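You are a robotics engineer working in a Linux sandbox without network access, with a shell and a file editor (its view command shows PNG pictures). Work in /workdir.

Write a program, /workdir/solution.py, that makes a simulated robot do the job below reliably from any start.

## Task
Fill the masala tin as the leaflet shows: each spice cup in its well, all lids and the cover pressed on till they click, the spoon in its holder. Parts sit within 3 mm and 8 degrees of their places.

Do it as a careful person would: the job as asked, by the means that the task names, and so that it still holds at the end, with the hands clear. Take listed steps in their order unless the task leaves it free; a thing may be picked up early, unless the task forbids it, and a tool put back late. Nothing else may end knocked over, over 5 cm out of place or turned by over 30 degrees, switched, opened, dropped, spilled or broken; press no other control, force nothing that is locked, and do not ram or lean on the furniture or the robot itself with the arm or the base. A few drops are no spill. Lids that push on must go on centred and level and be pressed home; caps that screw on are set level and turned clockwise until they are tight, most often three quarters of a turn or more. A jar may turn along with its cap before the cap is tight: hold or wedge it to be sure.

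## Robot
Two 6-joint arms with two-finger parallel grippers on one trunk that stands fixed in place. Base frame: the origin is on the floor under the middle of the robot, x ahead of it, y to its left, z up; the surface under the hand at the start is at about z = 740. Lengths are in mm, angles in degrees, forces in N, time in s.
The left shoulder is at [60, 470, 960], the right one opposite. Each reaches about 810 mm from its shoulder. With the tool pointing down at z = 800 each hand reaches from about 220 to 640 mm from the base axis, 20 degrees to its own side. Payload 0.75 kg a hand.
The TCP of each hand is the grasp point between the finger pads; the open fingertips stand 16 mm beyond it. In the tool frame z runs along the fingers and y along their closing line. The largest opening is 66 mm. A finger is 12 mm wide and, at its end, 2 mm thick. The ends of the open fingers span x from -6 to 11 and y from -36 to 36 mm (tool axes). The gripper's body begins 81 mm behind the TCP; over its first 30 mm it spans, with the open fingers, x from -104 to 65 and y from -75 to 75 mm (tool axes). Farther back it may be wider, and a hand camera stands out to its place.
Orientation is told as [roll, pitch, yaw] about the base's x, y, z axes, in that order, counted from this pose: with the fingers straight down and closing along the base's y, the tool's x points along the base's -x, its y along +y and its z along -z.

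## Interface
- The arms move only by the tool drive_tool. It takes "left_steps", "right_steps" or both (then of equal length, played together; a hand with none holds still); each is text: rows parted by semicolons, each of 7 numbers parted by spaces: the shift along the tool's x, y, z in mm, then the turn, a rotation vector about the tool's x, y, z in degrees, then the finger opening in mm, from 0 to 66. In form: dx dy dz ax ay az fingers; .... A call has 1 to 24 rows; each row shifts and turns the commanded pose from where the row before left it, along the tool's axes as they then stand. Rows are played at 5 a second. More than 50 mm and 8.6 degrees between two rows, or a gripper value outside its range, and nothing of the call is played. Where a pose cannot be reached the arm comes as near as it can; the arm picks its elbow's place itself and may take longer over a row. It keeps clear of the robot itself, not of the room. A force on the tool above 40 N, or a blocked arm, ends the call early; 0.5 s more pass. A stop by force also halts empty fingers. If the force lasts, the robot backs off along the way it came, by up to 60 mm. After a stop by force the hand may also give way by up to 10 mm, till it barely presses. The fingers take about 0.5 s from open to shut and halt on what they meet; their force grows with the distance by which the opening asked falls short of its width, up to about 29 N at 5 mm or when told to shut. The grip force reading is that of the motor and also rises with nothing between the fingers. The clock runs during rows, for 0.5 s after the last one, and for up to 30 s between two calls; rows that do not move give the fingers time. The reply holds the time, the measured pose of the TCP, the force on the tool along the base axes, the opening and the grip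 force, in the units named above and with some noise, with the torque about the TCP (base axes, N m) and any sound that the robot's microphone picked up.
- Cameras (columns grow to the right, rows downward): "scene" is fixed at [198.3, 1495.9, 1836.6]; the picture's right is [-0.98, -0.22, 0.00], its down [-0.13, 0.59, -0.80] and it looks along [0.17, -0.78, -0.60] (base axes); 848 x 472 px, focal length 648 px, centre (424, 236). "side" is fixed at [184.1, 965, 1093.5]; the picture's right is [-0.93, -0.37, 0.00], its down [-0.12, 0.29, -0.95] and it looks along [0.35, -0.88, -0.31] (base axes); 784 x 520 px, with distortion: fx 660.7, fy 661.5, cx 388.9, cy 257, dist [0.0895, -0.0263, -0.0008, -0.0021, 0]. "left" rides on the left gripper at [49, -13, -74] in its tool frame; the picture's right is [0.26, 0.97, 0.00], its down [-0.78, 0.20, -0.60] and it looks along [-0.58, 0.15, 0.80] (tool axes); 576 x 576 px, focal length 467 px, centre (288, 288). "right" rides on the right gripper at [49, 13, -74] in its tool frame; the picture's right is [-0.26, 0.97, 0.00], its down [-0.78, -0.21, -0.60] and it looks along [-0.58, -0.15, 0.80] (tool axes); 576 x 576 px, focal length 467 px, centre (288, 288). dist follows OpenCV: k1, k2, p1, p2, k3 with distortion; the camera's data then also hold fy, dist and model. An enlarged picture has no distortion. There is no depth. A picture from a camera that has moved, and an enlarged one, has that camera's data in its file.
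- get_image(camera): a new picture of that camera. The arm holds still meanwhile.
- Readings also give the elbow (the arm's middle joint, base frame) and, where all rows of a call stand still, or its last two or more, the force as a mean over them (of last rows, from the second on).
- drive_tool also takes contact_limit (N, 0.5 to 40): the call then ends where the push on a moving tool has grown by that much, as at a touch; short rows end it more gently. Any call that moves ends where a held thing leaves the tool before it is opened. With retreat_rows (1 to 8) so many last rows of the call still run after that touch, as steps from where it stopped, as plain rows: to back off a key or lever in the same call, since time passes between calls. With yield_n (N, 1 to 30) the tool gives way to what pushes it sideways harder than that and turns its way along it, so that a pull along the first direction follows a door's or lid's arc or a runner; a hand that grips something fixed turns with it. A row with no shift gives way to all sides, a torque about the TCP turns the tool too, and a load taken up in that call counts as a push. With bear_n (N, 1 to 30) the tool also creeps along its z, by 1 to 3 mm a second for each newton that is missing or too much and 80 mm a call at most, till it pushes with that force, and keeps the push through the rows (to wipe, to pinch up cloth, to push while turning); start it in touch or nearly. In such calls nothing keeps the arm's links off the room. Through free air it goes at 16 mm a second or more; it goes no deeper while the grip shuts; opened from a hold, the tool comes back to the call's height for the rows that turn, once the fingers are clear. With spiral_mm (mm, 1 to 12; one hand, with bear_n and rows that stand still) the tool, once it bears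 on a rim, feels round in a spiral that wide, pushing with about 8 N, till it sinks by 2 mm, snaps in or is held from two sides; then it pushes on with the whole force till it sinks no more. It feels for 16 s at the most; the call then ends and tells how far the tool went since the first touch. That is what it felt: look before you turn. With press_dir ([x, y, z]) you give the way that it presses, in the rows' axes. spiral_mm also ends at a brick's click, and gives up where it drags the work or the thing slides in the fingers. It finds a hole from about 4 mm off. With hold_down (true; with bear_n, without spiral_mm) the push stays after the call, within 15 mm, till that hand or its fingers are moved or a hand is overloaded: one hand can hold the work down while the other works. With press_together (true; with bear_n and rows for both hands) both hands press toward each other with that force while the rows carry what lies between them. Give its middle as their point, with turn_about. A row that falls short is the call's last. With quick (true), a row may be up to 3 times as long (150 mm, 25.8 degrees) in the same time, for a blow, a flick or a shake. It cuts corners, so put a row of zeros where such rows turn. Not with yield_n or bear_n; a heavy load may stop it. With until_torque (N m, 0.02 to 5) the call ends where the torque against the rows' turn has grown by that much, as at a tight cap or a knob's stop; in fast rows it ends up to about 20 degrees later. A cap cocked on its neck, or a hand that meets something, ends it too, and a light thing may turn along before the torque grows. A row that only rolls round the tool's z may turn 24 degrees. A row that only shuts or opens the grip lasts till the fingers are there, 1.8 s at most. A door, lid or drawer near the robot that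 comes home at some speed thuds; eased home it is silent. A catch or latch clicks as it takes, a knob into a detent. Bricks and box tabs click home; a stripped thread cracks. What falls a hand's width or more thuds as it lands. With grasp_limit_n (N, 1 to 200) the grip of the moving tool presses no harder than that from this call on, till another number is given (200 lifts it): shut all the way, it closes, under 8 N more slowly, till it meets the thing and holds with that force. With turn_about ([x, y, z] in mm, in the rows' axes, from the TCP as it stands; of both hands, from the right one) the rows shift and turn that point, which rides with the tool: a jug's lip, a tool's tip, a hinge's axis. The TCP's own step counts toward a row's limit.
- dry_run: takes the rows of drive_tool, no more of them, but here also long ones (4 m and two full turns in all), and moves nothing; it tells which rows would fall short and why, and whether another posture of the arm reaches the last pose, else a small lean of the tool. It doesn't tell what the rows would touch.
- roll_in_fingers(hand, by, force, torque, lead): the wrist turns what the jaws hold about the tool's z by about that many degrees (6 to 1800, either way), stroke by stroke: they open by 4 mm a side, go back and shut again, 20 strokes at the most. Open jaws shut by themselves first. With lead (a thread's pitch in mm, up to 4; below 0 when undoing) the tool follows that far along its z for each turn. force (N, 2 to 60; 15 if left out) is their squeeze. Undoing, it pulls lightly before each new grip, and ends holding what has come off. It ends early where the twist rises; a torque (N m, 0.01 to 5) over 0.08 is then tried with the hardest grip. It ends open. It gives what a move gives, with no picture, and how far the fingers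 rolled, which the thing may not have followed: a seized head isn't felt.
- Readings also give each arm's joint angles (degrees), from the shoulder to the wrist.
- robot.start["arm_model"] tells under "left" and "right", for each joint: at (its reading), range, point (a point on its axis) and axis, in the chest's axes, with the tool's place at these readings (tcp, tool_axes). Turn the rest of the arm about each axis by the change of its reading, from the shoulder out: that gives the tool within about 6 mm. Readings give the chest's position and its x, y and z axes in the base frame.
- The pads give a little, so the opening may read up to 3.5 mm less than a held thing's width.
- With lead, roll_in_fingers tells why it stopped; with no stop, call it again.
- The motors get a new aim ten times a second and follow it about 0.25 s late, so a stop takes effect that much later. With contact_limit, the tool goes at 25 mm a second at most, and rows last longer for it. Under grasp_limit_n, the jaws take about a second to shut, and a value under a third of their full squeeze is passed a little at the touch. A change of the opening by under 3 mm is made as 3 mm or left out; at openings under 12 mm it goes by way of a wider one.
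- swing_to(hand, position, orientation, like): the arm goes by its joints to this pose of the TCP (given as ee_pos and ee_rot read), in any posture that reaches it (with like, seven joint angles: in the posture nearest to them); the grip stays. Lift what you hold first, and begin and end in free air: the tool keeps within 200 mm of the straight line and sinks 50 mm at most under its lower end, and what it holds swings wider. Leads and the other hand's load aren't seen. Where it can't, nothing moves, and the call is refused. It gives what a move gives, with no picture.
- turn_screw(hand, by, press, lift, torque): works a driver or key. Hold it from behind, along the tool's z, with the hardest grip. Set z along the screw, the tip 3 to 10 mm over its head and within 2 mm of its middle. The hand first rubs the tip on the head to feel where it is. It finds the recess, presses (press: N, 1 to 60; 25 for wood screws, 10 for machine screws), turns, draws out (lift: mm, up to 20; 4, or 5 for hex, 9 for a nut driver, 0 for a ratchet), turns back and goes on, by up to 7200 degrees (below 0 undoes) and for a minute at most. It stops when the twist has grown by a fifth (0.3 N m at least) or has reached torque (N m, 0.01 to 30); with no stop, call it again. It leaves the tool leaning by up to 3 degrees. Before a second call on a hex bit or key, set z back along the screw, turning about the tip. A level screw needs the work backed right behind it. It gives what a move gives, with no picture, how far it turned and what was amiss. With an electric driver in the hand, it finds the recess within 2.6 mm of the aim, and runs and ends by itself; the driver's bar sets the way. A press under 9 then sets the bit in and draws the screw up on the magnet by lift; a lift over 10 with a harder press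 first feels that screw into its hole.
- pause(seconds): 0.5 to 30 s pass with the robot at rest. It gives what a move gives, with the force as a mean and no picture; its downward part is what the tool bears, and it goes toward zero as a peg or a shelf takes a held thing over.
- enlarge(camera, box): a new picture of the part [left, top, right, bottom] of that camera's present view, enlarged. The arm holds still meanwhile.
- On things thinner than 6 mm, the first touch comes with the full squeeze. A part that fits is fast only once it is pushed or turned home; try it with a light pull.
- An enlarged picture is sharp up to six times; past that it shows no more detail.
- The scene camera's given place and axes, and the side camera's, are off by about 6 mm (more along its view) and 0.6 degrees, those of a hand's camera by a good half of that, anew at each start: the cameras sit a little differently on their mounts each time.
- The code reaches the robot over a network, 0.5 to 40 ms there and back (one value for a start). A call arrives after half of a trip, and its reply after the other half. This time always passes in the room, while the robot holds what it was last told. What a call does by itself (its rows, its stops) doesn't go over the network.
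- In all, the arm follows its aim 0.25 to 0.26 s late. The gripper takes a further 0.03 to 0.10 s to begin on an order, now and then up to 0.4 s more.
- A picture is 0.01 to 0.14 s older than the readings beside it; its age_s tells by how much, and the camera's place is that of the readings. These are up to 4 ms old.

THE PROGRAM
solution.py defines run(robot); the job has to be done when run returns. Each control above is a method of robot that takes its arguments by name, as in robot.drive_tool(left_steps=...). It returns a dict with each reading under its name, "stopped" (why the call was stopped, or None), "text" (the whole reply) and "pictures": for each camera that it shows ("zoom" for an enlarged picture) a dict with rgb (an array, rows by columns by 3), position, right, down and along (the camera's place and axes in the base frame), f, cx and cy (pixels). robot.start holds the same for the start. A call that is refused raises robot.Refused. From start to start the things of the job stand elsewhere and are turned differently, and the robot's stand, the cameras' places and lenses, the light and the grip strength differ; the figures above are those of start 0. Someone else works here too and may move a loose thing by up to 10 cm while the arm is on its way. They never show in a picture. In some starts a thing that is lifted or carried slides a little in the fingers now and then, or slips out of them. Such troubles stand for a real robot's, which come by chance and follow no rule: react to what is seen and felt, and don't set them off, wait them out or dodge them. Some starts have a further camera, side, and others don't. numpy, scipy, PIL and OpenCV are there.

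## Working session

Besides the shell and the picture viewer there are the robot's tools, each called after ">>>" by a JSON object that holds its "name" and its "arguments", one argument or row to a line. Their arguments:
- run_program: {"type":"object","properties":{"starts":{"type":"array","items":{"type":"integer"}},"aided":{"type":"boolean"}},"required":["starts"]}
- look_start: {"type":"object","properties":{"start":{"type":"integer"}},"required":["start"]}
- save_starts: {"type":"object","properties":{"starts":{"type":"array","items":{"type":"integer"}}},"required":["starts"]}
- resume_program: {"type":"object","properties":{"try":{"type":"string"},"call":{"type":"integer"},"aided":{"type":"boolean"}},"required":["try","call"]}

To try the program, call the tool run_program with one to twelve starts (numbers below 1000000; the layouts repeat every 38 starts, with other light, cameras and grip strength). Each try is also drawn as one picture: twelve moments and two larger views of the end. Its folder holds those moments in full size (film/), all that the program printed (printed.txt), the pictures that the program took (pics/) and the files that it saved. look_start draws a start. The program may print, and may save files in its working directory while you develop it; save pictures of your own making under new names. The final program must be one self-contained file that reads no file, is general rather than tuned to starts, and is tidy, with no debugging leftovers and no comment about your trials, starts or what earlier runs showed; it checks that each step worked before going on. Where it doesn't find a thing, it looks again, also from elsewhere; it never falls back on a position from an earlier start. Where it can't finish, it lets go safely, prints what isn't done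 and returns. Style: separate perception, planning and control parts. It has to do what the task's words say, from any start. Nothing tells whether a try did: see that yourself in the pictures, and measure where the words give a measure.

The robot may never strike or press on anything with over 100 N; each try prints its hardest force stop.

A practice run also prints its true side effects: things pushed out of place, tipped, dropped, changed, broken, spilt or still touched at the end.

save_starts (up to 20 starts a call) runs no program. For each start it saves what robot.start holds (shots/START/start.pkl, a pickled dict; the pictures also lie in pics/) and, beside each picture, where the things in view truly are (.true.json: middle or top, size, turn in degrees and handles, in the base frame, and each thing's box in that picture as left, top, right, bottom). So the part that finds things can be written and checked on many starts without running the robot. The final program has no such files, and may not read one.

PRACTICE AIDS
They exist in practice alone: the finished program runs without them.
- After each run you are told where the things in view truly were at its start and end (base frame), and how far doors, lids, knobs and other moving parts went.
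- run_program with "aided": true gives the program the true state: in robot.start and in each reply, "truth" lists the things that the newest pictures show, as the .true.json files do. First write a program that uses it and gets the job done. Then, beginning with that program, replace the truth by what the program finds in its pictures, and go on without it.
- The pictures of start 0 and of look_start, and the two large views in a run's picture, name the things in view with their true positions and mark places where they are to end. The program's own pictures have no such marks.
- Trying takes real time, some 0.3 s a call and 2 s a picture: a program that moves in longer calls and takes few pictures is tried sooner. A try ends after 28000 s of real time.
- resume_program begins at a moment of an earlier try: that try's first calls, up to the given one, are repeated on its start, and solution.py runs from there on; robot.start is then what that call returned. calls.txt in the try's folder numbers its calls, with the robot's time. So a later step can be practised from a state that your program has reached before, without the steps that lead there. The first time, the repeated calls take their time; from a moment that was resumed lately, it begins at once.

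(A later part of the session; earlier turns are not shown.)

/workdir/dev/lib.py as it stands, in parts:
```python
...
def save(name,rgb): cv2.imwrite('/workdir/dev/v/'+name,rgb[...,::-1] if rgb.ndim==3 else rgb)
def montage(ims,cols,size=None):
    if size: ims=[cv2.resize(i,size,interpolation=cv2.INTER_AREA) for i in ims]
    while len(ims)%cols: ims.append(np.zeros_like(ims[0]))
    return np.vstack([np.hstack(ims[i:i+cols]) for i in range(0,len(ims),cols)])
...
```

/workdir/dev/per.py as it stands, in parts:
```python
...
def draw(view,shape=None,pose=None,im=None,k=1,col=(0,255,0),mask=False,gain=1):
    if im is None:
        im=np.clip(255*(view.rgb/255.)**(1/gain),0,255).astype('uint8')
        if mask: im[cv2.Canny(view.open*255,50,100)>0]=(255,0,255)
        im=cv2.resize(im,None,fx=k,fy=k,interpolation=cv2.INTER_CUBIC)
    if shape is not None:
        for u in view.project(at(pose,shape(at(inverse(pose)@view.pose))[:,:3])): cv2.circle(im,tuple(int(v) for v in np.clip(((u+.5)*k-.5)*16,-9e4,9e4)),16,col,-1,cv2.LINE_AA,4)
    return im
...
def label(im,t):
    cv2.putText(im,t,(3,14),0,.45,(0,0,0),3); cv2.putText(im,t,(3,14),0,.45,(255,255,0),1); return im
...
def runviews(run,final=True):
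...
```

```bash
cd /workdir && cat dev/per.py dev/lib.py dev/ed.py; for s in 177 180 194; do echo "=== $s"; grep -n -E "TEST MOVED|SETBACK|=====" runs/031_start$s/trace.txt | head -40; done
```

```text
from lib import *
import glob,time
for f in sorted(glob.glob('/workdir/src/[123]*.py')): exec(compile(open(f).read(),f,'exec'))
AX={'left':turn([-31.16,-23.98,72.43]),'right':turn([-25.68,-33.36,100.8])}
X76=np.array([-4.54, 1.7, 1.2, -0.06, -0.05, 0.17, -0.38, 0.35, -0.35, 1.78, -0.89, -1.71, 3.34, -2.12, -5.63, -0.13, -0.21, -0.09])
def draw(view,shape=None,pose=None,im=None,k=1,col=(0,255,0),mask=False,gain=1):
    if im is None:
        im=np.clip(255*(view.rgb/255.)**(1/gain),0,255).astype('uint8')
        if mask: im[cv2.Canny(view.open*255,50,100)>0]=(255,0,255)
        im=cv2.resize(im,None,fx=k,fy=k,interpolation=cv2.INTER_CUBIC)
    if shape is not None:
        for u in view.project(at(pose,shape(at(inverse(pose)@view.pose))[:,:3])): cv2.circle(im,tuple(int(v) for v in np.clip(((u+.5)*k-.5)*16,-9e4,9e4)),16,col,-1,cv2.LINE_AA,4)
    return im
def crop(im,view,p,half,k=1,size=300):
    u=(view.project(p)+.5)*k; h=view.focal*half/norm(p-at(view.pose))*k; s=size/2/h
    return cv2.warpAffine(im,np.array([[s,0,size/2-u[0]*s],[0,s,size/2-u[1]*s]]),(size,size),flags=cv2.INTER_LINEAR)
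def label(im,t):
    cv2.putText(im,t,(3,14),0,.45,(0,0,0),3); cv2.putText(im,t,(3,14),0,.45,(255,255,0),1); return im
def find(T,n): return [t for t in T if n in t['name']]
def tinpose(T):
    t=find(T,'round')[0]; return frame(np.array(t['centre'])-about_z(t['yaw'])@[13,0,32],about_z(t['yaw']))
def refine(items,x0,sig,reaches=(8,4,2,1.5)):
    """items: list of (view, f) with f(x)->outline in world axes (fixed count)"""
    x0=np.array(x0,float); x=x0.copy(); sig=np.array(sig,float)
    for tol in reaches:
        M=[]
        for v,f in items:
            o=f(x); u=v.project(o[:,:3]); n=unit((v.project(o[:,:3]+.01*o[:,3:6])-u)[:,::-1]*[-1,1]); r=int(tol*2)+3
            pl,st=edges_across(v,u,n,o[:,6].astype(int),r); w=st[:,r]*v.shows(u)*(np.abs(pl[:,r])<tol*1.5)*(o[:,7] if o.shape[1]>7 else 1); M.append((u+n*pl[:,r,None],n,w))
        def res(x): return np.concatenate([np.sum((v.project(f(x)[:,:3])-e)*n,1)*w for (v,f),(e,n,w) in zip(items,M)]+[(x-x0)/sig*.3])
        r=least_squares(res,x,loss='cauchy',f_scale=tol/2.5,max_nfev=12,diff_step=None); x=r.x
    w=np.concatenate([m[2] for m in M]); print('  matched %.2f rms %.2f'%((w>0).mean(),np.sqrt(np.sum(r.fun[:len(w)]**2)/np.sum(w**2))))
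    return x
def world(o,pose): return np.c_[at(pose,o[:,:3]),o[:,3:6]@pose[:3,:3].T,o[:,6:]]
def eye_in(v,pose): return at(inverse(pose)@v.pose)
def note(*a): print(*a)
def runviews(run,final=True):
    d=glob.glob('/workdir/runs/'+run)[0]; f=open(d+'/views.pkl','rb'); R=[]
    while True:
        try: R.append(pickle.load(f))
        except Exception: break
    for r in R:
        if r['axes'].shape==(3,3): r['axes']=frame([48.6,12.9*(1 if r['side']=='right' else -1),-74.1],r['axes'])
    P=[p for p in sorted(glob.glob(d+'/pics/*.png'),key=lambda p:int(os.path.basename(p).split('_')[0])) if '/000_' not in p]; last={r['side']:r['x'] for r in R}
    class Lazy:
        rec=R
        def __len__(s): return len(R)
        def __getitem__(s,i):
            r=R[i]; v=View(dict(rgb=rd(P[i]),f=466.6,cx=288,cy=288),r['q'],r['w'],ArmModel(r['side'],r['axes'],last[r['side']] if final else r['x'])); v.truth=r['truth']; v.tag=r['tag']; v.number=i; return v
    return Lazy()
RUNS=[3,4,5,8,10,11,21,24,25,28,34,36]
def alltruth(V,idx=range(10)):
    out=[]
    for i in idx:
        for t in V.rec[i]['truth']:
            if 'centre' in t and not any(o['name']==t['name'] and norm(np.subtract(o['centre'],t['centre']))<6 for o in out): out.append(t)
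    return out

import re
def section(run,start,end='====='):
    t=open('/workdir/runs/%s/trace.txt'%run).read(); i=t.index(start); j=t.find(end,i+len(start)); return t[i:j if j>0 else None]
def viewnos(text,tag=''): return [int(n) for n in re.findall(r'view (\d+) . '+tag,text)]
def vecs(line): return [np.array(x.replace(',',' ').split(),float) for x in re.findall(r'\[([-\d., e]+)\]',line)]

def surveyed(run):
    global note
    V=runviews(run); views=[V[i] for i in range(10)]; sc=Scene(); old=note; note=lambda *a:None
    for g in [[sc.tin]]+sc.groups: sc.find(g,views)
    T=alltruth(V); yaw=find(T,'round')[0]['yaw']; sc.tin.pose=frame([*at(sc.tin.pose)[:2],740],about_z(yaw))
    sc.map_table(views); note=old; return sc
def roommap(sc):
    r=sc.room_at(GRID,but=[sc.tin]); im=np.dstack([np.clip(r*2,0,255)]*3).astype('uint8'); im[sc.room==0]=(0,0,160)
    P=lambda p:(int((p[1]+800)/2),int((p[0]-150)/2))
    for t in sc.known(): cv2.circle(im,P(at(t.pose)),int(t.radius/2),(255,0,0),1)
    cv2.circle(im,P(at(sc.tin.pose,Tin.holder)),4,(255,0,0),1); cv2.line(im,P((sc.edge,-800)),P((sc.edge,800)),(0,255,0))
    return np.ascontiguousarray(im[::-1,::-1])
def allruns(pats=('012_*','01[89]_*','02*','03*')):
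    out={}
    for p in pats:
        for d in sorted(glob.glob('/workdir/runs/'+p)):
            if os.path.exists(d+'/views.pkl') and os.path.exists(d+'/trace.txt') and 'sweep<survey' in open(d+'/trace.txt').read(3000): out[int(d.split('start')[1])]=os.path.basename(d)
    return [out[k] for k in sorted(out)]
def drops(pat='021_*'):
    out=[]
    for d in sorted(glob.glob('/workdir/runs/'+pat)):
        t=open(d+'/trace.txt').read()
        for m in re.finditer(r'DROPPED ([a-z ]+) (\[.*\])',t): out.append((os.path.basename(d),m[1],vecs(m[2])[0],viewnos(t[m.end():])[:3]))
    return out
FALL=[('021_start12','turmeric',55),('021_start12','rose',67),('021_start18','cumin',58),('021_start19','cumin',56),('021_start19','rose',62),('021_start19','mustard',68),('021_start20','rock salt',35),('021_start20','cumin',48),('021_start22','cumin',57),('021_start22','cumin',63),('021_start22','mustard',69),('021_start23','mustard',71),('013_start3','chilli',45)]
import json,pickle,numpy as np,cv2
def load(s): return pickle.load(open(f'/workdir/shots/{s}/start.pkl','rb'))
def truth(s):
    out=[]
    import os
    for c in ['scene','side','left','right']:
        p=f'/workdir/shots/{s}/pics/000_{c}.true.json'
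        if not os.path.exists(p): continue
        for t in json.load(open(p))['things']:
            if not any(o['name']==t['name'] and o.get('centre')==t.get('centre') for o in out): out.append(t)
    return out
def save(name,rgb): cv2.imwrite('/workdir/dev/v/'+name,rgb[...,::-1] if rgb.ndim==3 else rgb)
def montage(ims,cols,size=None):
    if size: ims=[cv2.resize(i,size,interpolation=cv2.INTER_AREA) for i in ims]
    while len(ims)%cols: ims.append(np.zeros_like(ims[0]))
    return np.vstack([np.hstack(ims[i:i+cols]) for i in range(0,len(ims),cols)])
def proj(c,p):
    d=np.asarray(p,float)-c['position']; z=d@c['along']
    x=(d@c['right'])/z; y=(d@c['down'])/z
    if 'dist' in c:
        k1,k2,p1,p2,k3=c['dist']; r=x*x+y*y; k=1+k1*r+k2*r*r+k3*r**3
        x,y=x*k+2*p1*x*y+p2*(r+2*x*x), y*k+p1*(r+2*y*y)+2*p2*x*y
    return np.stack([c['cx']+c['f']*x, c['cy']+c.get('fy',c['f'])*y],-1)
import glob
def pics(run,pat='*'): return [f for f in sorted(glob.glob(f'/workdir/runs/{run}*/pics/{pat}.png')) if '/000_' not in f]
def rd(f): return cv2.imread(f)[...,::-1].copy()
def ortho(c,z=745,x0=200,x1=900,y0=-650,y1=650,res=2.0):
    X,Y=np.meshgrid(np.arange(x1,x0,-res),np.arange(y1,y0,-res),indexing='ij')
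    u=proj(c,np.stack([X,Y,X*0+z],-1)).astype('float32')
    return cv2.remap(c['rgb'],u[...,0],u[...,1],cv2.INTER_CUBIC)
np.set_printoptions(suppress=True,linewidth=200,precision=2)
def cam(f):
    c={k:(np.array(v) if isinstance(v,list) else v) for k,v in json.load(open(f[:-4]+'.json')).items()}; c['rgb']=rd(f); return c
def plane(c,o,a,b,ra,rb,res,grid=10,gain=1):
    A,B=np.meshgrid(np.arange(*ra,res),np.arange(*rb,res))
    u=proj(c,np.array(o)+A[...,None]*a+B[...,None]*b).astype('float32')-.5
    im=cv2.remap(c['rgb'],u[...,0],u[...,1],cv2.INTER_CUBIC); im=np.clip(im*float(gain),0,255).astype('uint8'); ov=im.copy()
    for v in np.arange(np.ceil(ra[0]/grid)*grid,ra[1],grid):
        x=int(round((v-ra[0])/res)); cv2.line(ov,(x,0),(x,9999),(0,255,255) if v else (255,0,0),1); cv2.putText(im,'%d'%v,(x+2,12),0,.35,(255,255,0))
    for v in np.arange(np.ceil(rb[0]/grid)*grid,rb[1],grid):
        y=int(round((v-rb[0])/res)); cv2.line(ov,(0,y),(9999,y),(0,255,255) if v else (255,0,0),1); cv2.putText(im,'%d'%v,(2,y-2),0,.35,(255,255,0))
    return cv2.addWeighted(im,.75,ov,.25,0)
def plot(xs,ys,size=(330,300),title='',cols=None,line=False):
    W,H=size; im=np.full((H,W,3),255,'uint8'); xs=np.asarray(xs,float); ys=np.asarray(ys,float)
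    x0,x1,y0,y1=xs.min(),xs.max(),ys.min(),ys.max(); x1+=1e-9; y1+=1e-9
    X=lambda v:int(20+(v-x0)/(x1-x0)*(W-40)); Y=lambda v:int(H-20-(v-y0)/(y1-y0)*(H-40))
    cv2.line(im,(X(0),0),(X(0),H),(200,200,200)); cv2.line(im,(0,Y(0)),(W,Y(0)),(200,200,200)); cv2.rectangle(im,(0,0),(W-1,H-1),(0,0,0))
    pal=[(255,0,0),(0,160,0),(0,0,255),(0,0,0),(255,0,255),(0,200,200)]
    for i,(a,b) in enumerate(zip(xs,ys)):
        cv2.circle(im,(X(a),Y(b)),2,pal[(cols[i] if cols is not None else 0)%6],-1)
        if line and i: cv2.line(im,(X(xs[i-1]),Y(ys[i-1])),(X(a),Y(b)),(150,150,150))
    cv2.putText(im,title,(30,12),0,.4,(0,0,0)); cv2.putText(im,'%.2f'%y1,(2,24),0,.35,(0,0,0)); cv2.putText(im,'%.2f'%y0,(2,H-22),0,.35,(0,0,0)); cv2.putText(im,'%.2f'%x0,(20,H-4),0,.35,(0,0,0)); cv2.putText(im,'%.2f'%x1,(W-45,H-4),0,.35,(0,0,0))
    return im
import os
if os.path.exists("/workdir/dev/v/z.png"): os.remove("/workdir/dev/v/z.png")
def edit(name, *pairs):
    import glob
    p = glob.glob('/workdir/src/%s*' % name)[0]; s = open(p).read()
    for a, b in zip(pairs[::2], pairs[1::2]):
        if isinstance(a, tuple):
            i = s.index(a[0]); j = s.index(a[1], i + len(a[0])) if a[1] else len(s); assert s.count(a[0]) == 1, a
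            s = s[:i] + b + s[j:]
        else:
            assert s.count(a) == 1, (s.count(a), a)
            s = s.replace(a, b)
    open(p, 'w').write(s)
=== 177
130:===== cardamom cup 0
193:===== rock salt cup 3
256:TEST MOVED [448.23 -52.65 739.65] [519.99 -31.39 740.33]
257:===== chilli cup 2
283:SETBACK the tin is not where it was
310:SETBACK the tin had been moved
324:SETBACK the chilli cup is not where it was
368:SETBACK the chilli cup was not found
411:SETBACK the chilli cup was not found
454:SETBACK the chilli cup was not found
497:SETBACK the chilli cup was not found
540:SETBACK the chilli cup was not found
583:SETBACK the chilli cup was not found
=== 180
131:===== cardamom cup 0
147:SETBACK the left arm was stopped: stopped in row 3 (left hand): the held thing left the tool; the commanded pose is now the measured one
186:SETBACK the left arm was stopped: stopped in row 6 (left hand): the held thing left the tool; the commanded pose is now the measured one
250:===== rock salt cup 3
293:===== chilli cup 2
337:===== turmeric cup 1
382:===== cumin cup 6
451:TEST MOVED [446.68  75.67 740.  ] [531.92  85.39 739.83]
452:===== rose petal cup 5
475:SETBACK the tin is not where it was
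509:===== mustard cup 4
576:===== lid 0
638:TEST MOVED [450.5   72.01 739.95] [533.95  61.17 740.65]
639:===== lid 3
664:SETBACK the tin is not where it was
683:SETBACK the lid needs another grip
757:===== lid 2
820:===== lid 1
871:===== lid 6
918:===== lid 5
967:===== lid 4
1030:TEST MOVED [445.4   67.51 739.75] [515.5  110.41 740.25]
1031:===== cover 0
1055:SETBACK the tin is not where it was
1083:SETBACK the tin had been moved
1096:SETBACK the cover is not where it was
1148:SETBACK the cover was not made out
=== 194
135:===== cardamom cup 0
177:===== rock salt cup 3
221:===== chilli cup 2
279:TEST MOVED [450.42  37.63 739.54] [492.28  45.93 740.55]
280:===== turmeric cup 1
306:SETBACK the tin is not where it was
342:===== cumin cup 6
406:===== rose petal cup 5
449:===== mustard cup 4
499:===== lid 0
544:===== lid 3
606:TEST MOVED [450.33  33.97 739.3 ] [484.61  72.45 739.37]
607:===== lid 2
630:SETBACK the tin is not where it was
667:===== lid 1
732:===== lid 6
778:===== lid 5
845:===== lid 4
894:===== cover 0
905:SETBACK the cover is no longer under the hand
976:===== spoon 0
1003:SETBACK the tin is not where it was
1026:SETBACK the spoon holder was not found
1048:SETBACK the spoon holder was not found
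1070:SETBACK the spoon holder was not found
1092:SETBACK the spoon holder was not found
1114:SETBACK the spoon holder was not found
1136:SETBACK the spoon holder was not found
1158:SETBACK the spoon holder was not found
1180:SETBACK the spoon holder was not found
```

```bash
cd /workdir && sed -n 272,312p runs/031_start177/trace.txt | cut -c1-150; echo; sed -n 1048,1085p runs/031_start180/trace.txt | grep -v ' tip ' | cut -c1-150; echo; sed -n 990,1030p runs/031_start194/trace.txt | grep -v ' tip ' | cut -c1-150
```

```text
    275.9 l tip [599.8 358.6 773.5] lead [ 0.03 -1.5  -0.42 -0.11 -0.16 -0.13] F [ 2. -1.  0.] w 53.0 12.4  
    277.7 l tip [601.6 357.5 799.1] lead [ 0.   -2.65 -0.24 -0.19  0.01 -0.2 ] F [10. -3. -4.] w 53.0 12.8  
    278.8 l tip [602.6 356.8 824.3] lead [ 0.03 -2.52 -0.61 -0.2   0.15 -0.16] F [ 3. -1. -5.] w 53.0 12.5  
  view 51 l check_load<lift<fetch<try_to_install
  in hand 0.77 0.77 0.84 [3.54 0.   5.11] [3.73 0.   5.45] [ 0.14  0.07 -0.  ]
place chilli cup [1.03] [88]
    282.8 l tip [384.9 -50.1 865.8] lead [ 0.06 -0.52 -0.82  0.02 -0.01 -0.14] F [-1.  3.  0.] w 53.0 12.2  
  view 52 l check_load<hover<set_down<fetch
  in hand 0.75 0.75 0.84 [3.73 0.   5.45] [3.71 0.04 5.45] [-0.06 -0.01  0.  ]
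  tin 0.11 0.22 [452.02 -50.65 740.09] 86.2 0.1
  tin again None
SETBACK the tin is not where it was
    284.7 l tip [408.9  18.7 972.8] lead [-0.13 -2.57  0.28 -0.14 -0.2   0.11] F [  8. -14.   3.] w 53.0 12.6  
  view 53 l look_at<find_tin<try_to_install<persist
  tin 0.13 0.43 [447.88 -52.73 740.22] 87.6 0.1
  tin again None
    286.3 l tip [391.3   6.  971.6] lead [ 0.28 -0.59 -0.6  -0.32  0.    0.57] F [-6. 12. -4.] w 53.0 12.7  
  view 54 l look_at<find_tin<try_to_install<persist
  tin 0.18 0.36 [443.28 -57.94 740.78] 85.8 0.0
  tin again None
    287.7 l tip [391.7   5.5 974. ] lead [ 0.26 -1.33 -0.14 -0.17 -0.24  0.22] F [ 0.  1. -0.] w 53.0 12.8  
  view 55 l look_at<find_tin<try_to_install<persist
  tin 0.17 0.36 [446.79 -55.15 740.91] 87.1 0.0
  tin again None
  find tin 0 {}
  find tin 0 {}
    293.1 l tip [ 278.1  408.  1057.9] lead [-0.5  -1.   -0.04  0.25 -0.23 -0.14] F [ 6. -2.  2.] w 53.0 13.3  
    294.3 r tip [ 288.2 -394.4 1060.9] lead [ 0.23 -0.52 -0.01  0.28 -0.33  0.26] F [ 1. -1.  0.] w 66.0 0.1  
  view 56 r sweep<look_round<search<find_tin
    296.4 r tip [ 477.5 -387.2 1035.1] lead [-0.23 -0.68 -0.31  0.09 -0.58  0.13] F [-6. -2. -2.] w 66.0 0.1  
  view 57 r sweep<look_round<search<find_tin
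    298.4 r tip [ 416.3 -237.9 1037.9] lead [ 0.26 -1.75  0.06  0.01 -0.3   0.24] F [9. 5. 4.] w 66.0 0.1  
  view 58 r sweep<look_round<search<find_tin
    300.3 r tip [ 295.4 -117.5 1038.3] lead [ 0.21 -0.88 -0.63 -0.01  0.1   0.24] F [-2. -4. -4.] w 66.0 0.1  
  view 59 r sweep<look_round<search<find_tin
    302.5 r tip [ 194.1 -267.3 1061.2] lead [ 0.41 -0.98  0.09  0.06  0.24  0.51] F [4. 4. 2.] w 66.0 0.0  
  view 60 r sweep<look_round<search<find_tin
  find tin 3 [524. -28. 736.]
SETBACK the tin had been moved
tin place [523.8  -27.59 735.88] [530. -40. 740.] 207.55364894867105 217.65466795925786 693.0429456686315 639.9101243400906
    307.1 r tip [365.3 -70.3 940.8] lead [-0.04 -0.14 -1.16  0.04 -0.17  0.19] F [-6. -6. -1.] w 66.0 0.1  

  in hand 0.47 0.56 0.2 [-5.01  0.   17.13] [-2.67 -0.44 16.94] [-0.14  3.87  0.  ]
place cover [0.37] [-16]
  view 183 r check_load<hover<set_down<fetch
  in hand 0.55 0.55 0.2 [-2.67 -0.44 16.94] [-2.78 -0.33 16.67] [ 0.02 -0.84  0.  ]
  tin 0.16 0.47 [443.07  68.7  739.69] -89.8 0.1
  tin again None
SETBACK the tin is not where it was
  view 184 r look_at<find_tin<try_to_install<persist
  tin 0.19 0.5 [444.72  63.77 740.52] -92.2 0.1
  tin again None
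  view 185 r look_at<find_tin<try_to_install<persist
  tin 0.17 0.5 [450.59  64.96 740.13] -90.9 0.1
  tin again None
  view 186 r look_at<find_tin<try_to_install<persist
  tin 0.22 0.54 [443.87  66.04 739.66] -91.7 0.0
  tin again None
  find tin 0 {}
  view 187 l sweep<look_round<search<find_tin
  view 188 l sweep<look_round<search<find_tin
  view 189 l sweep<look_round<search<find_tin
  view 190 l sweep<look_round<search<find_tin
  view 191 l sweep<look_round<search<find_tin
  find tin 3 [515. 111. 739.]
SETBACK the tin had been moved
  view 192 l look_at<inspect<fetch<try_to_install

  view 164 l check_load<lift<fetch<try_to_install
  in hand 0.51 0.81 0.43 [2.95 0.   8.54] [-0.28 -0.09  8.45] [ 1.93 -0.39 -0.01]
place spoon [0.24] [0]
  view 165 l check_load<hover<set_down<fetch
  in hand 0.66 0.68 0.45 [-0.28 -0.09  8.45] [-0.16 -0.16  7.9 ] [ 0.2   0.04 -0.  ]
  tin 0.19 0.16 [433.55  76.8  738.72] -82.1 0.1
  tin again None
SETBACK the tin is not where it was
  view 166 l look_at<find_tin<try_to_install<persist
  tin 0.19 0.82 [434.95  73.67 740.02] -81.0 0.2
  tin again (np.float64(0.55), np.float64(0.79), array([452.78,  35.26, 742.19]), np.float64(-82.7))
  view 167 l look_at<find_holder<find_tin<try_to_install
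  tin 0.73 0.07 [452.36  34.46 740.52] -82.9 0.1
  view 168 l look_at<find_holder<find_tin<try_to_install
  tin 0.51 0.87 [453.1   35.1  741.12] -83.2 0.3
  view 169 l look_at<find_holder<find_tin<try_to_install
  tin 0.64 0.34 [453.23  34.33 742.06] -83.6 0.2
  view 170 l look_at<find_holder<find_tin<try_to_install
  tin 0.68 0.16 [452.95  34.02 740.89] -84.2 0.2
  view 171 l look_at<find_holder<find_tin<try_to_install
  tin 0.59 0.21 [454.65  35.19 740.87] -84.0 0.4
  view 172 l look_at<find_holder<find_tin<try_to_install
  tin 0.72 0.08 [451.94  33.64 740.95] -83.5 0.1
SETBACK the spoon holder was not found
  view 173 l look_at<find_tin<try_to_install<persist
  tin 0.56 0.82 [453.13  35.28 741.92] -81.6 0.2
```

```bash
cd /workdir/dev && cat > t.py <<'E'
from per import *
ims=[]
for run,ns in (('031_start177',(52,53,54,55)),('031_start180',(183,184,185,186)),('031_start194',(166,167,168,169))):
    V=runviews(run)
    for n in ns: ims.append(label(draw(V[n],gain=1.3),'%s %d'%(run[-3:],n)))
save('z.png',montage(ims,4,(400,400)))
E
python t.py
```

```text
(no output)
```

View /workdir/dev/v/z.png

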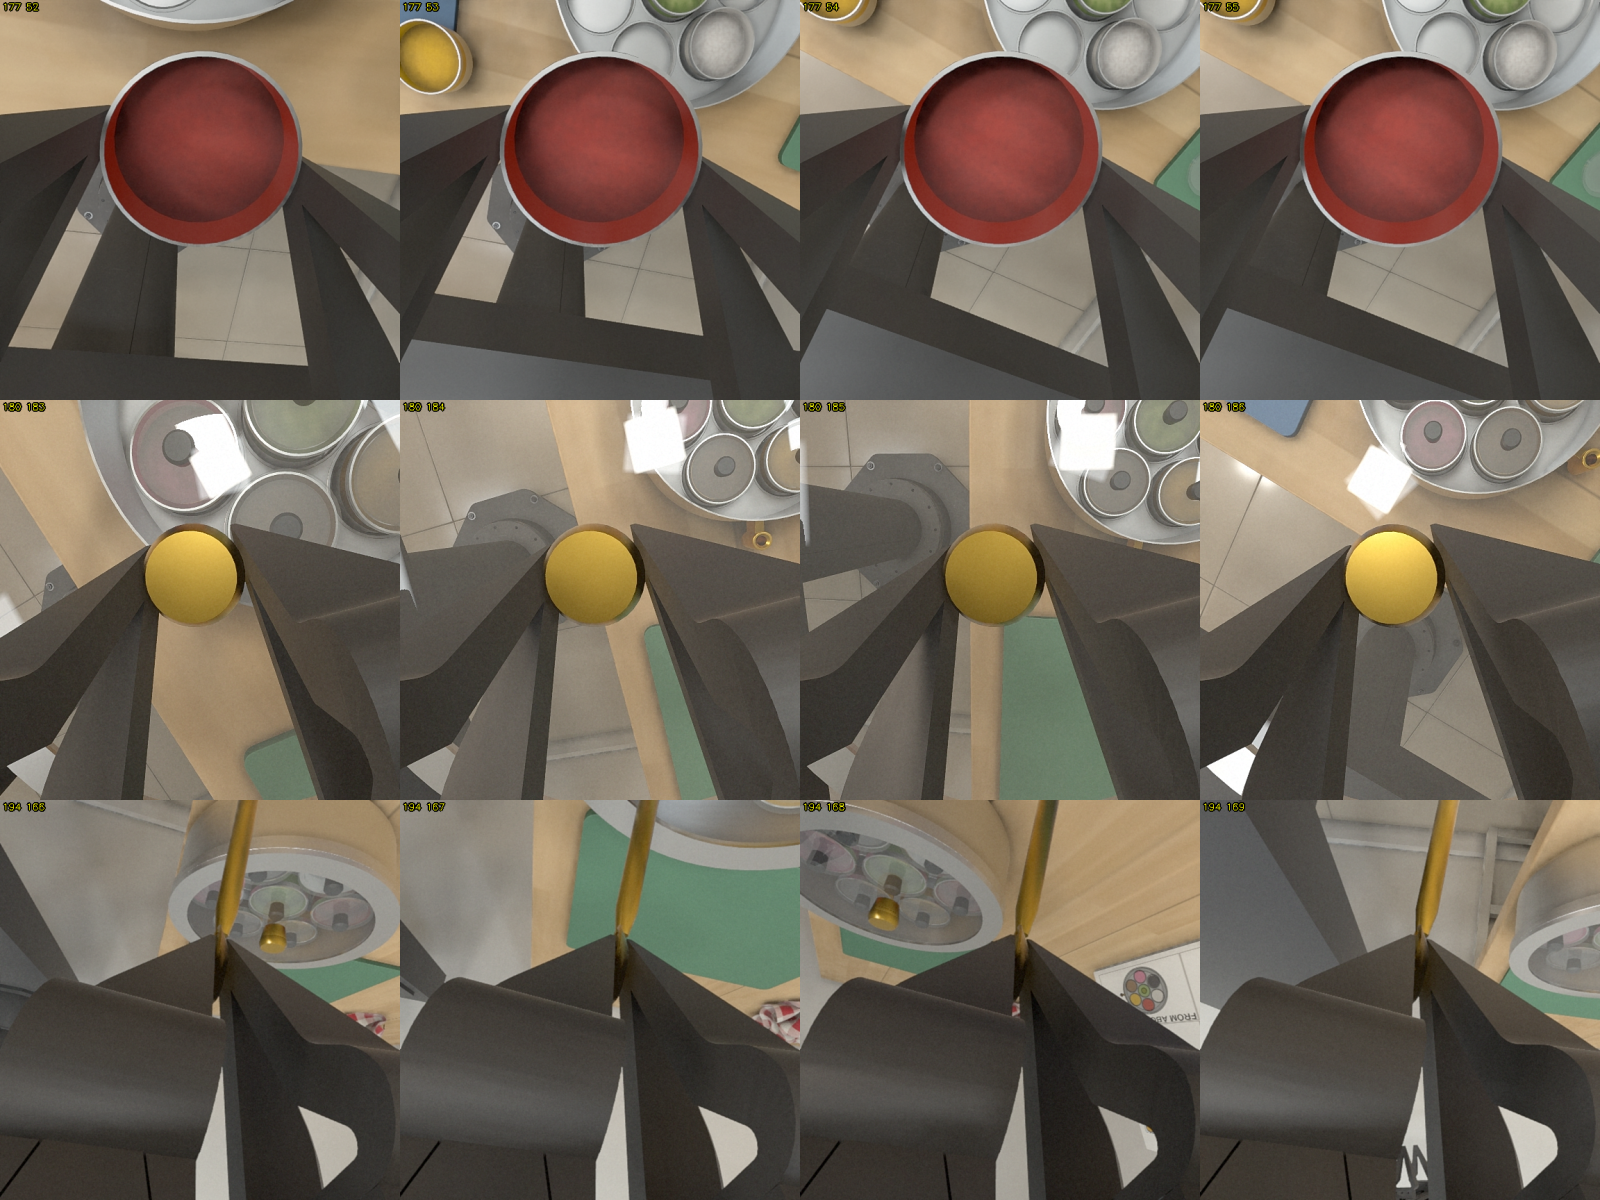

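```bash
cd /workdir && cat src/10_geometry.py | sed -n 1,194p; cat src/24_calibration.py
```

```text
"""Fills the masala tin: spice cups, their lids, the cover and the spoon.

Parts: geometry, perception, planning, control and the job itself.
Lengths are in mm, angles in degrees; poses are 4 x 4 matrices in the base frame.
"""
import collections
import copy
import functools
import itertools
import re
from typing import NamedTuple

import cv2
import numpy as np
from scipy.optimize import least_squares, linear_sum_assignment
from scipy.spatial.transform import Rotation

# The leaflet's order. Well 0 is the middle one; 1 to 6 follow anticlockwise from the spoon holder.
LEAFLET = [('cardamom', 0), ('rock salt', 3), ('chilli', 2), ('turmeric', 1),
           ('cumin', 6), ('rose petal', 5), ('mustard', 4)]

# =============================================================================
# Geometry
# =============================================================================

TABLE = 740.0
UP = np.array([0.0, 0.0, 1.0])
FINGERS_DOWN = np.diag([-1.0, 1.0, -1.0])
norm = np.linalg.norm


def unit(v):
    return v / np.maximum(norm(v, axis=-1, keepdims=True), 1e-9)


def turn(vector):
    """Rotation matrix of a rotation vector."""
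    return cv2.Rodrigues(np.radians(np.asarray(vector, float)))[0]


def turn_vector(matrix):
    return Rotation.from_matrix(matrix).as_rotvec(degrees=True)


def about_x(angle):
    return turn([angle, 0, 0])


def about_y(angle):
    return turn([0, angle, 0])


def about_z(angle):
    return turn([0, 0, angle])


def heading(v):
    return np.degrees(np.arctan2(v[1], v[0]))


def towards(angle):
    a = np.radians(angle)
    return np.stack([np.cos(a), np.sin(a), np.zeros_like(a)], -1)


def angle_between(a, b):
    return np.degrees(np.arccos(np.clip(unit(a) @ unit(b), -1, 1)))


def swing(a, b):
    """The shortest rotation that takes direction a to direction b."""
    return turn(unit(np.cross(a, b)) * angle_between(a, b))


def frame(position=(0, 0, 0), axes=None):
    pose = np.eye(4)
    pose[:3, 3] = position
    if axes is not None:
        pose[:3, :3] = axes
    return pose


def inverse(pose):
    return frame(-pose[:3, :3].T @ pose[:3, 3], pose[:3, :3].T)


def at(pose, points=(0, 0, 0)):
    """Points given in a pose's own axes, told in the axes that the pose is given in."""
    return np.asarray(points, float) @ pose[:3, :3].T + pose[:3, 3]


def shifted(pose, shift):
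    return frame(shift) @ pose


def nudged(pose, step):
    """The pose after a shift and a turn, both in its own axes."""
    return pose @ frame(step[:3], turn(step[3:]))


def blend(a, b, t):
    return frame(at(a) + t * (at(b) - at(a)), a[:3, :3] @ turn(t * turn_vector(a[:3, :3].T @ b[:3, :3])))


def gap(a, b):
    """Distance and angle between two poses."""
    cosine = (np.sum(a[:3, :3] * b[:3, :3]) - 1) / 2
    return norm(at(a) - at(b)), np.degrees(np.arccos(np.clip(cosine, -1, 1)))


def apart(a, b):
    """Level distance between two poses."""
    return norm(a[:2, 3] - b[:2, 3])


def tilt(pose):
    return angle_between(pose[:3, 2], UP)


def level(pose):
    """The pose set flat on the table."""
    return frame([*pose[:2, 3], TABLE], about_z(heading(pose[:3, 0])))


def spun(angles):
    """Poses that are only turned about z."""
    return np.array([frame(axes=about_z(angle)) for angle in angles])


class ArmModel:
    """Kinematics of one arm, with a correction from the motors' readings to the true pose.

    The correction holds a shift and a turn of the shoulder, an offset for each
    joint, and a shift and a turn of the camera on its mount.
    """

    ELBOW = np.array([59.55, 0.0, 300.0])
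    FOREARM = 300.0
    HAND = 199.8
    LOWEST = np.array([-175.0, -104.0, 2.0, -175.0, -105.0, -175.0])
    HIGHEST = np.array([175.0, 70.0, 178.0, 175.0, 126.0, 175.0])

    def __init__(self, side, camera=np.eye(4), correction=np.zeros(18)):
        self.side = side
        self.sign = -1 if side == 'left' else 1
        self.camera, self.camera_gains = camera, np.ones(3, np.float32)
        self.correct(correction)

    def correct(self, correction):
        self.correction = correction
        self.shoulder = nudged(frame([60.0, -470.0 * self.sign, 960.0]), correction[:6])
        self.offsets = correction[6:12]
        self.mount = shifted(self.camera, correction[12:15]) @ frame(axes=turn(correction[15:]))

    def tool(self, joints):
        q = joints + self.offsets
        upper = about_z(self.sign * q[0]) @ about_y(q[1])
        fore = upper @ about_y(q[2])
        hand = fore @ about_z(self.sign * q[3]) @ about_y(q[4]) @ about_z(self.sign * q[5])
        return self.shoulder @ frame(upper @ self.ELBOW + fore[:, 2] * self.FOREARM + hand[:, 2] * self.HAND, hand)

    def joints(self, tool):
        """Joint readings, elbow up, for one tool pose or a stack of them; NaN beyond reach."""
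        local = inverse(self.shoulder) @ tool
        x, y, z = np.moveaxis(local[..., :3, 3] - self.HAND * local[..., :3, 2], -1, 0)
        out, a, b = np.hypot(x, y), norm(self.ELBOW), self.FOREARM
        span, crank = np.hypot(out, z), np.arctan2(self.ELBOW[0], self.ELBOW[2])
        waist = np.arctan2(y, x)
        with np.errstate(invalid='ignore'):
            upper = np.arctan2(out, z) - np.arccos((a * a + span ** 2 - b * b) / (2 * a * span)) - crank
            elbow = np.arccos((span ** 2 - a * a - b * b) / (2 * a * b)) + crank
        rows = np.moveaxis(local[..., :3, :3], (-2, -1), (0, 1))
        ahead = np.cos(waist) * rows[0] + np.sin(waist) * rows[1]
        across = np.cos(waist) * rows[1] - np.sin(waist) * rows[0]
        under = np.cos(upper + elbow) * ahead - np.sin(upper + elbow) * rows[2]
        along = np.sin(upper + elbow) * ahead + np.cos(upper + elbow) * rows[2]
        angles = [self.sign * waist, upper, elbow, self.sign * np.arctan2(across[2], under[2]),
                  np.arccos(np.clip(along[2], -1, 1)), self.sign * np.arctan2(along[1], -along[0])]
        return np.degrees(np.stack(angles, -1)) - self.offsets

    def jacobian(self, joints, point):
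        """Shift of a point of the tool and turn of the tool, for a degree of each joint."""
        tool, moved = self.tool(joints), np.array([self.tool(joints + step) for step in np.eye(6) / 10])
        return 10 * np.c_[(moved - tool)[:, :3] @ [*point, 1], turn_vector(moved[:, :3, :3] @ tool[:3, :3].T)].T

    def raised(self, tool, height):
        """A tool pose raised by a height, or as far as the arm reaches."""
        tools = [shifted(tool, UP * lift) for lift in np.linspace(height, 0, 11)]
        return next((higher for higher in tools if self.joints(higher)[2] > 17), tool)

    def distance(self, point):
        return norm((point - at(self.shoulder))[..., :2], axis=-1)


# ---- Calibration

class Calibration:
    """Learns the arms' corrections from how their cameras see their own fingers and the standing tin."""

    EXPECTED = np.array([6, 6, 5, 0.4, 0.4, 0.5, 0.7, 1.2, 1.2, 2.5, 2.5, 2.5, 4, 4, 4, 0.4, 0.4, 0.4])

    def __init__(self, models):
        self.models = models
        self.records = []

    def add(self, view, seen, stand):
        """Sightings with the same stand show the tin in one and the same place; None stands for the fingers."""
        relative = inverse(view.pose) @ seen.pose
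        least = np.repeat([0.35 * max(1, norm(at(relative)) / 280) ** 3, 0.12], 3)
        doubt = np.linalg.inv(4 * seen.information + 1e-6 * np.eye(6)) + np.diag(least ** 2)
        self.records.append((self.models.index(view.model), view.joints, stand, relative,
                             np.linalg.cholesky(np.linalg.inv(doubt)).T))

    def add_fingers(self, views):
        views = [view.from_tool() for view in views]
        for view in views:
            view.open = np.pad(np.ones_like(view.open)[2:-2, 2:-2], 2)
        seen = fit(lambda eye: finger_outline(views[0].width), views, np.eye(4), [3, 3, 4, 0.3, 0.3, 0.3], 200)
        note('fingers', views[0].model.side, round(seen.support, 2), at(seen.pose))  # DEV
        if seen.good(0.35):
            self.add(views[0], seen, None)

    def solve(self):
        stands = {stand: level(self.models[i].tool(joints) @ self.models[i].mount @ relative)
                  for i, joints, stand, relative, _ in self.records if stand is not None}
        size = 18 * len(self.models)

        def misses(x):
            corrections = x[:size].reshape(-1, 18)
            models = [ArmModel(model.side, model.camera, c) for model, c in zip(self.models, corrections)]
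            places = {stand: nudged(pose, [a, b, 0, 0, 0, c])
                      for (stand, pose), (a, b, c) in zip(stands.items(), x[size:].reshape(-1, 3))}
            errors = list(corrections / self.EXPECTED)
            for i, joints, stand, relative, weight in self.records:
                expected = np.eye(4) if stand is None else inverse(models[i].tool(joints)) @ places[stand]
                step = inverse(models[i].mount @ relative) @ expected
                axes = step[:3, :3] @ about_z(-60 * round(heading(step[:3, 0]) / 60))
                error = weight @ np.r_[at(step), turn_vector(axes)]
                errors.append(error / (1 + error @ error / 25) ** 0.3)
            return np.concatenate(errors)

        start = np.concatenate([model.correction for model in self.models] + [np.zeros(3 * len(stands))])
        result = least_squares(misses, start, xtol=1e-3, max_nfev=15)
        for model, correction in zip(self.models, result.x[:size].reshape(-1, 18)):
            model.correct(correction)
        note('calibration', result.x[:size].round(1), norm(result.fun[size:].reshape(-1, 6), axis=1).round(1))  # DEV
```

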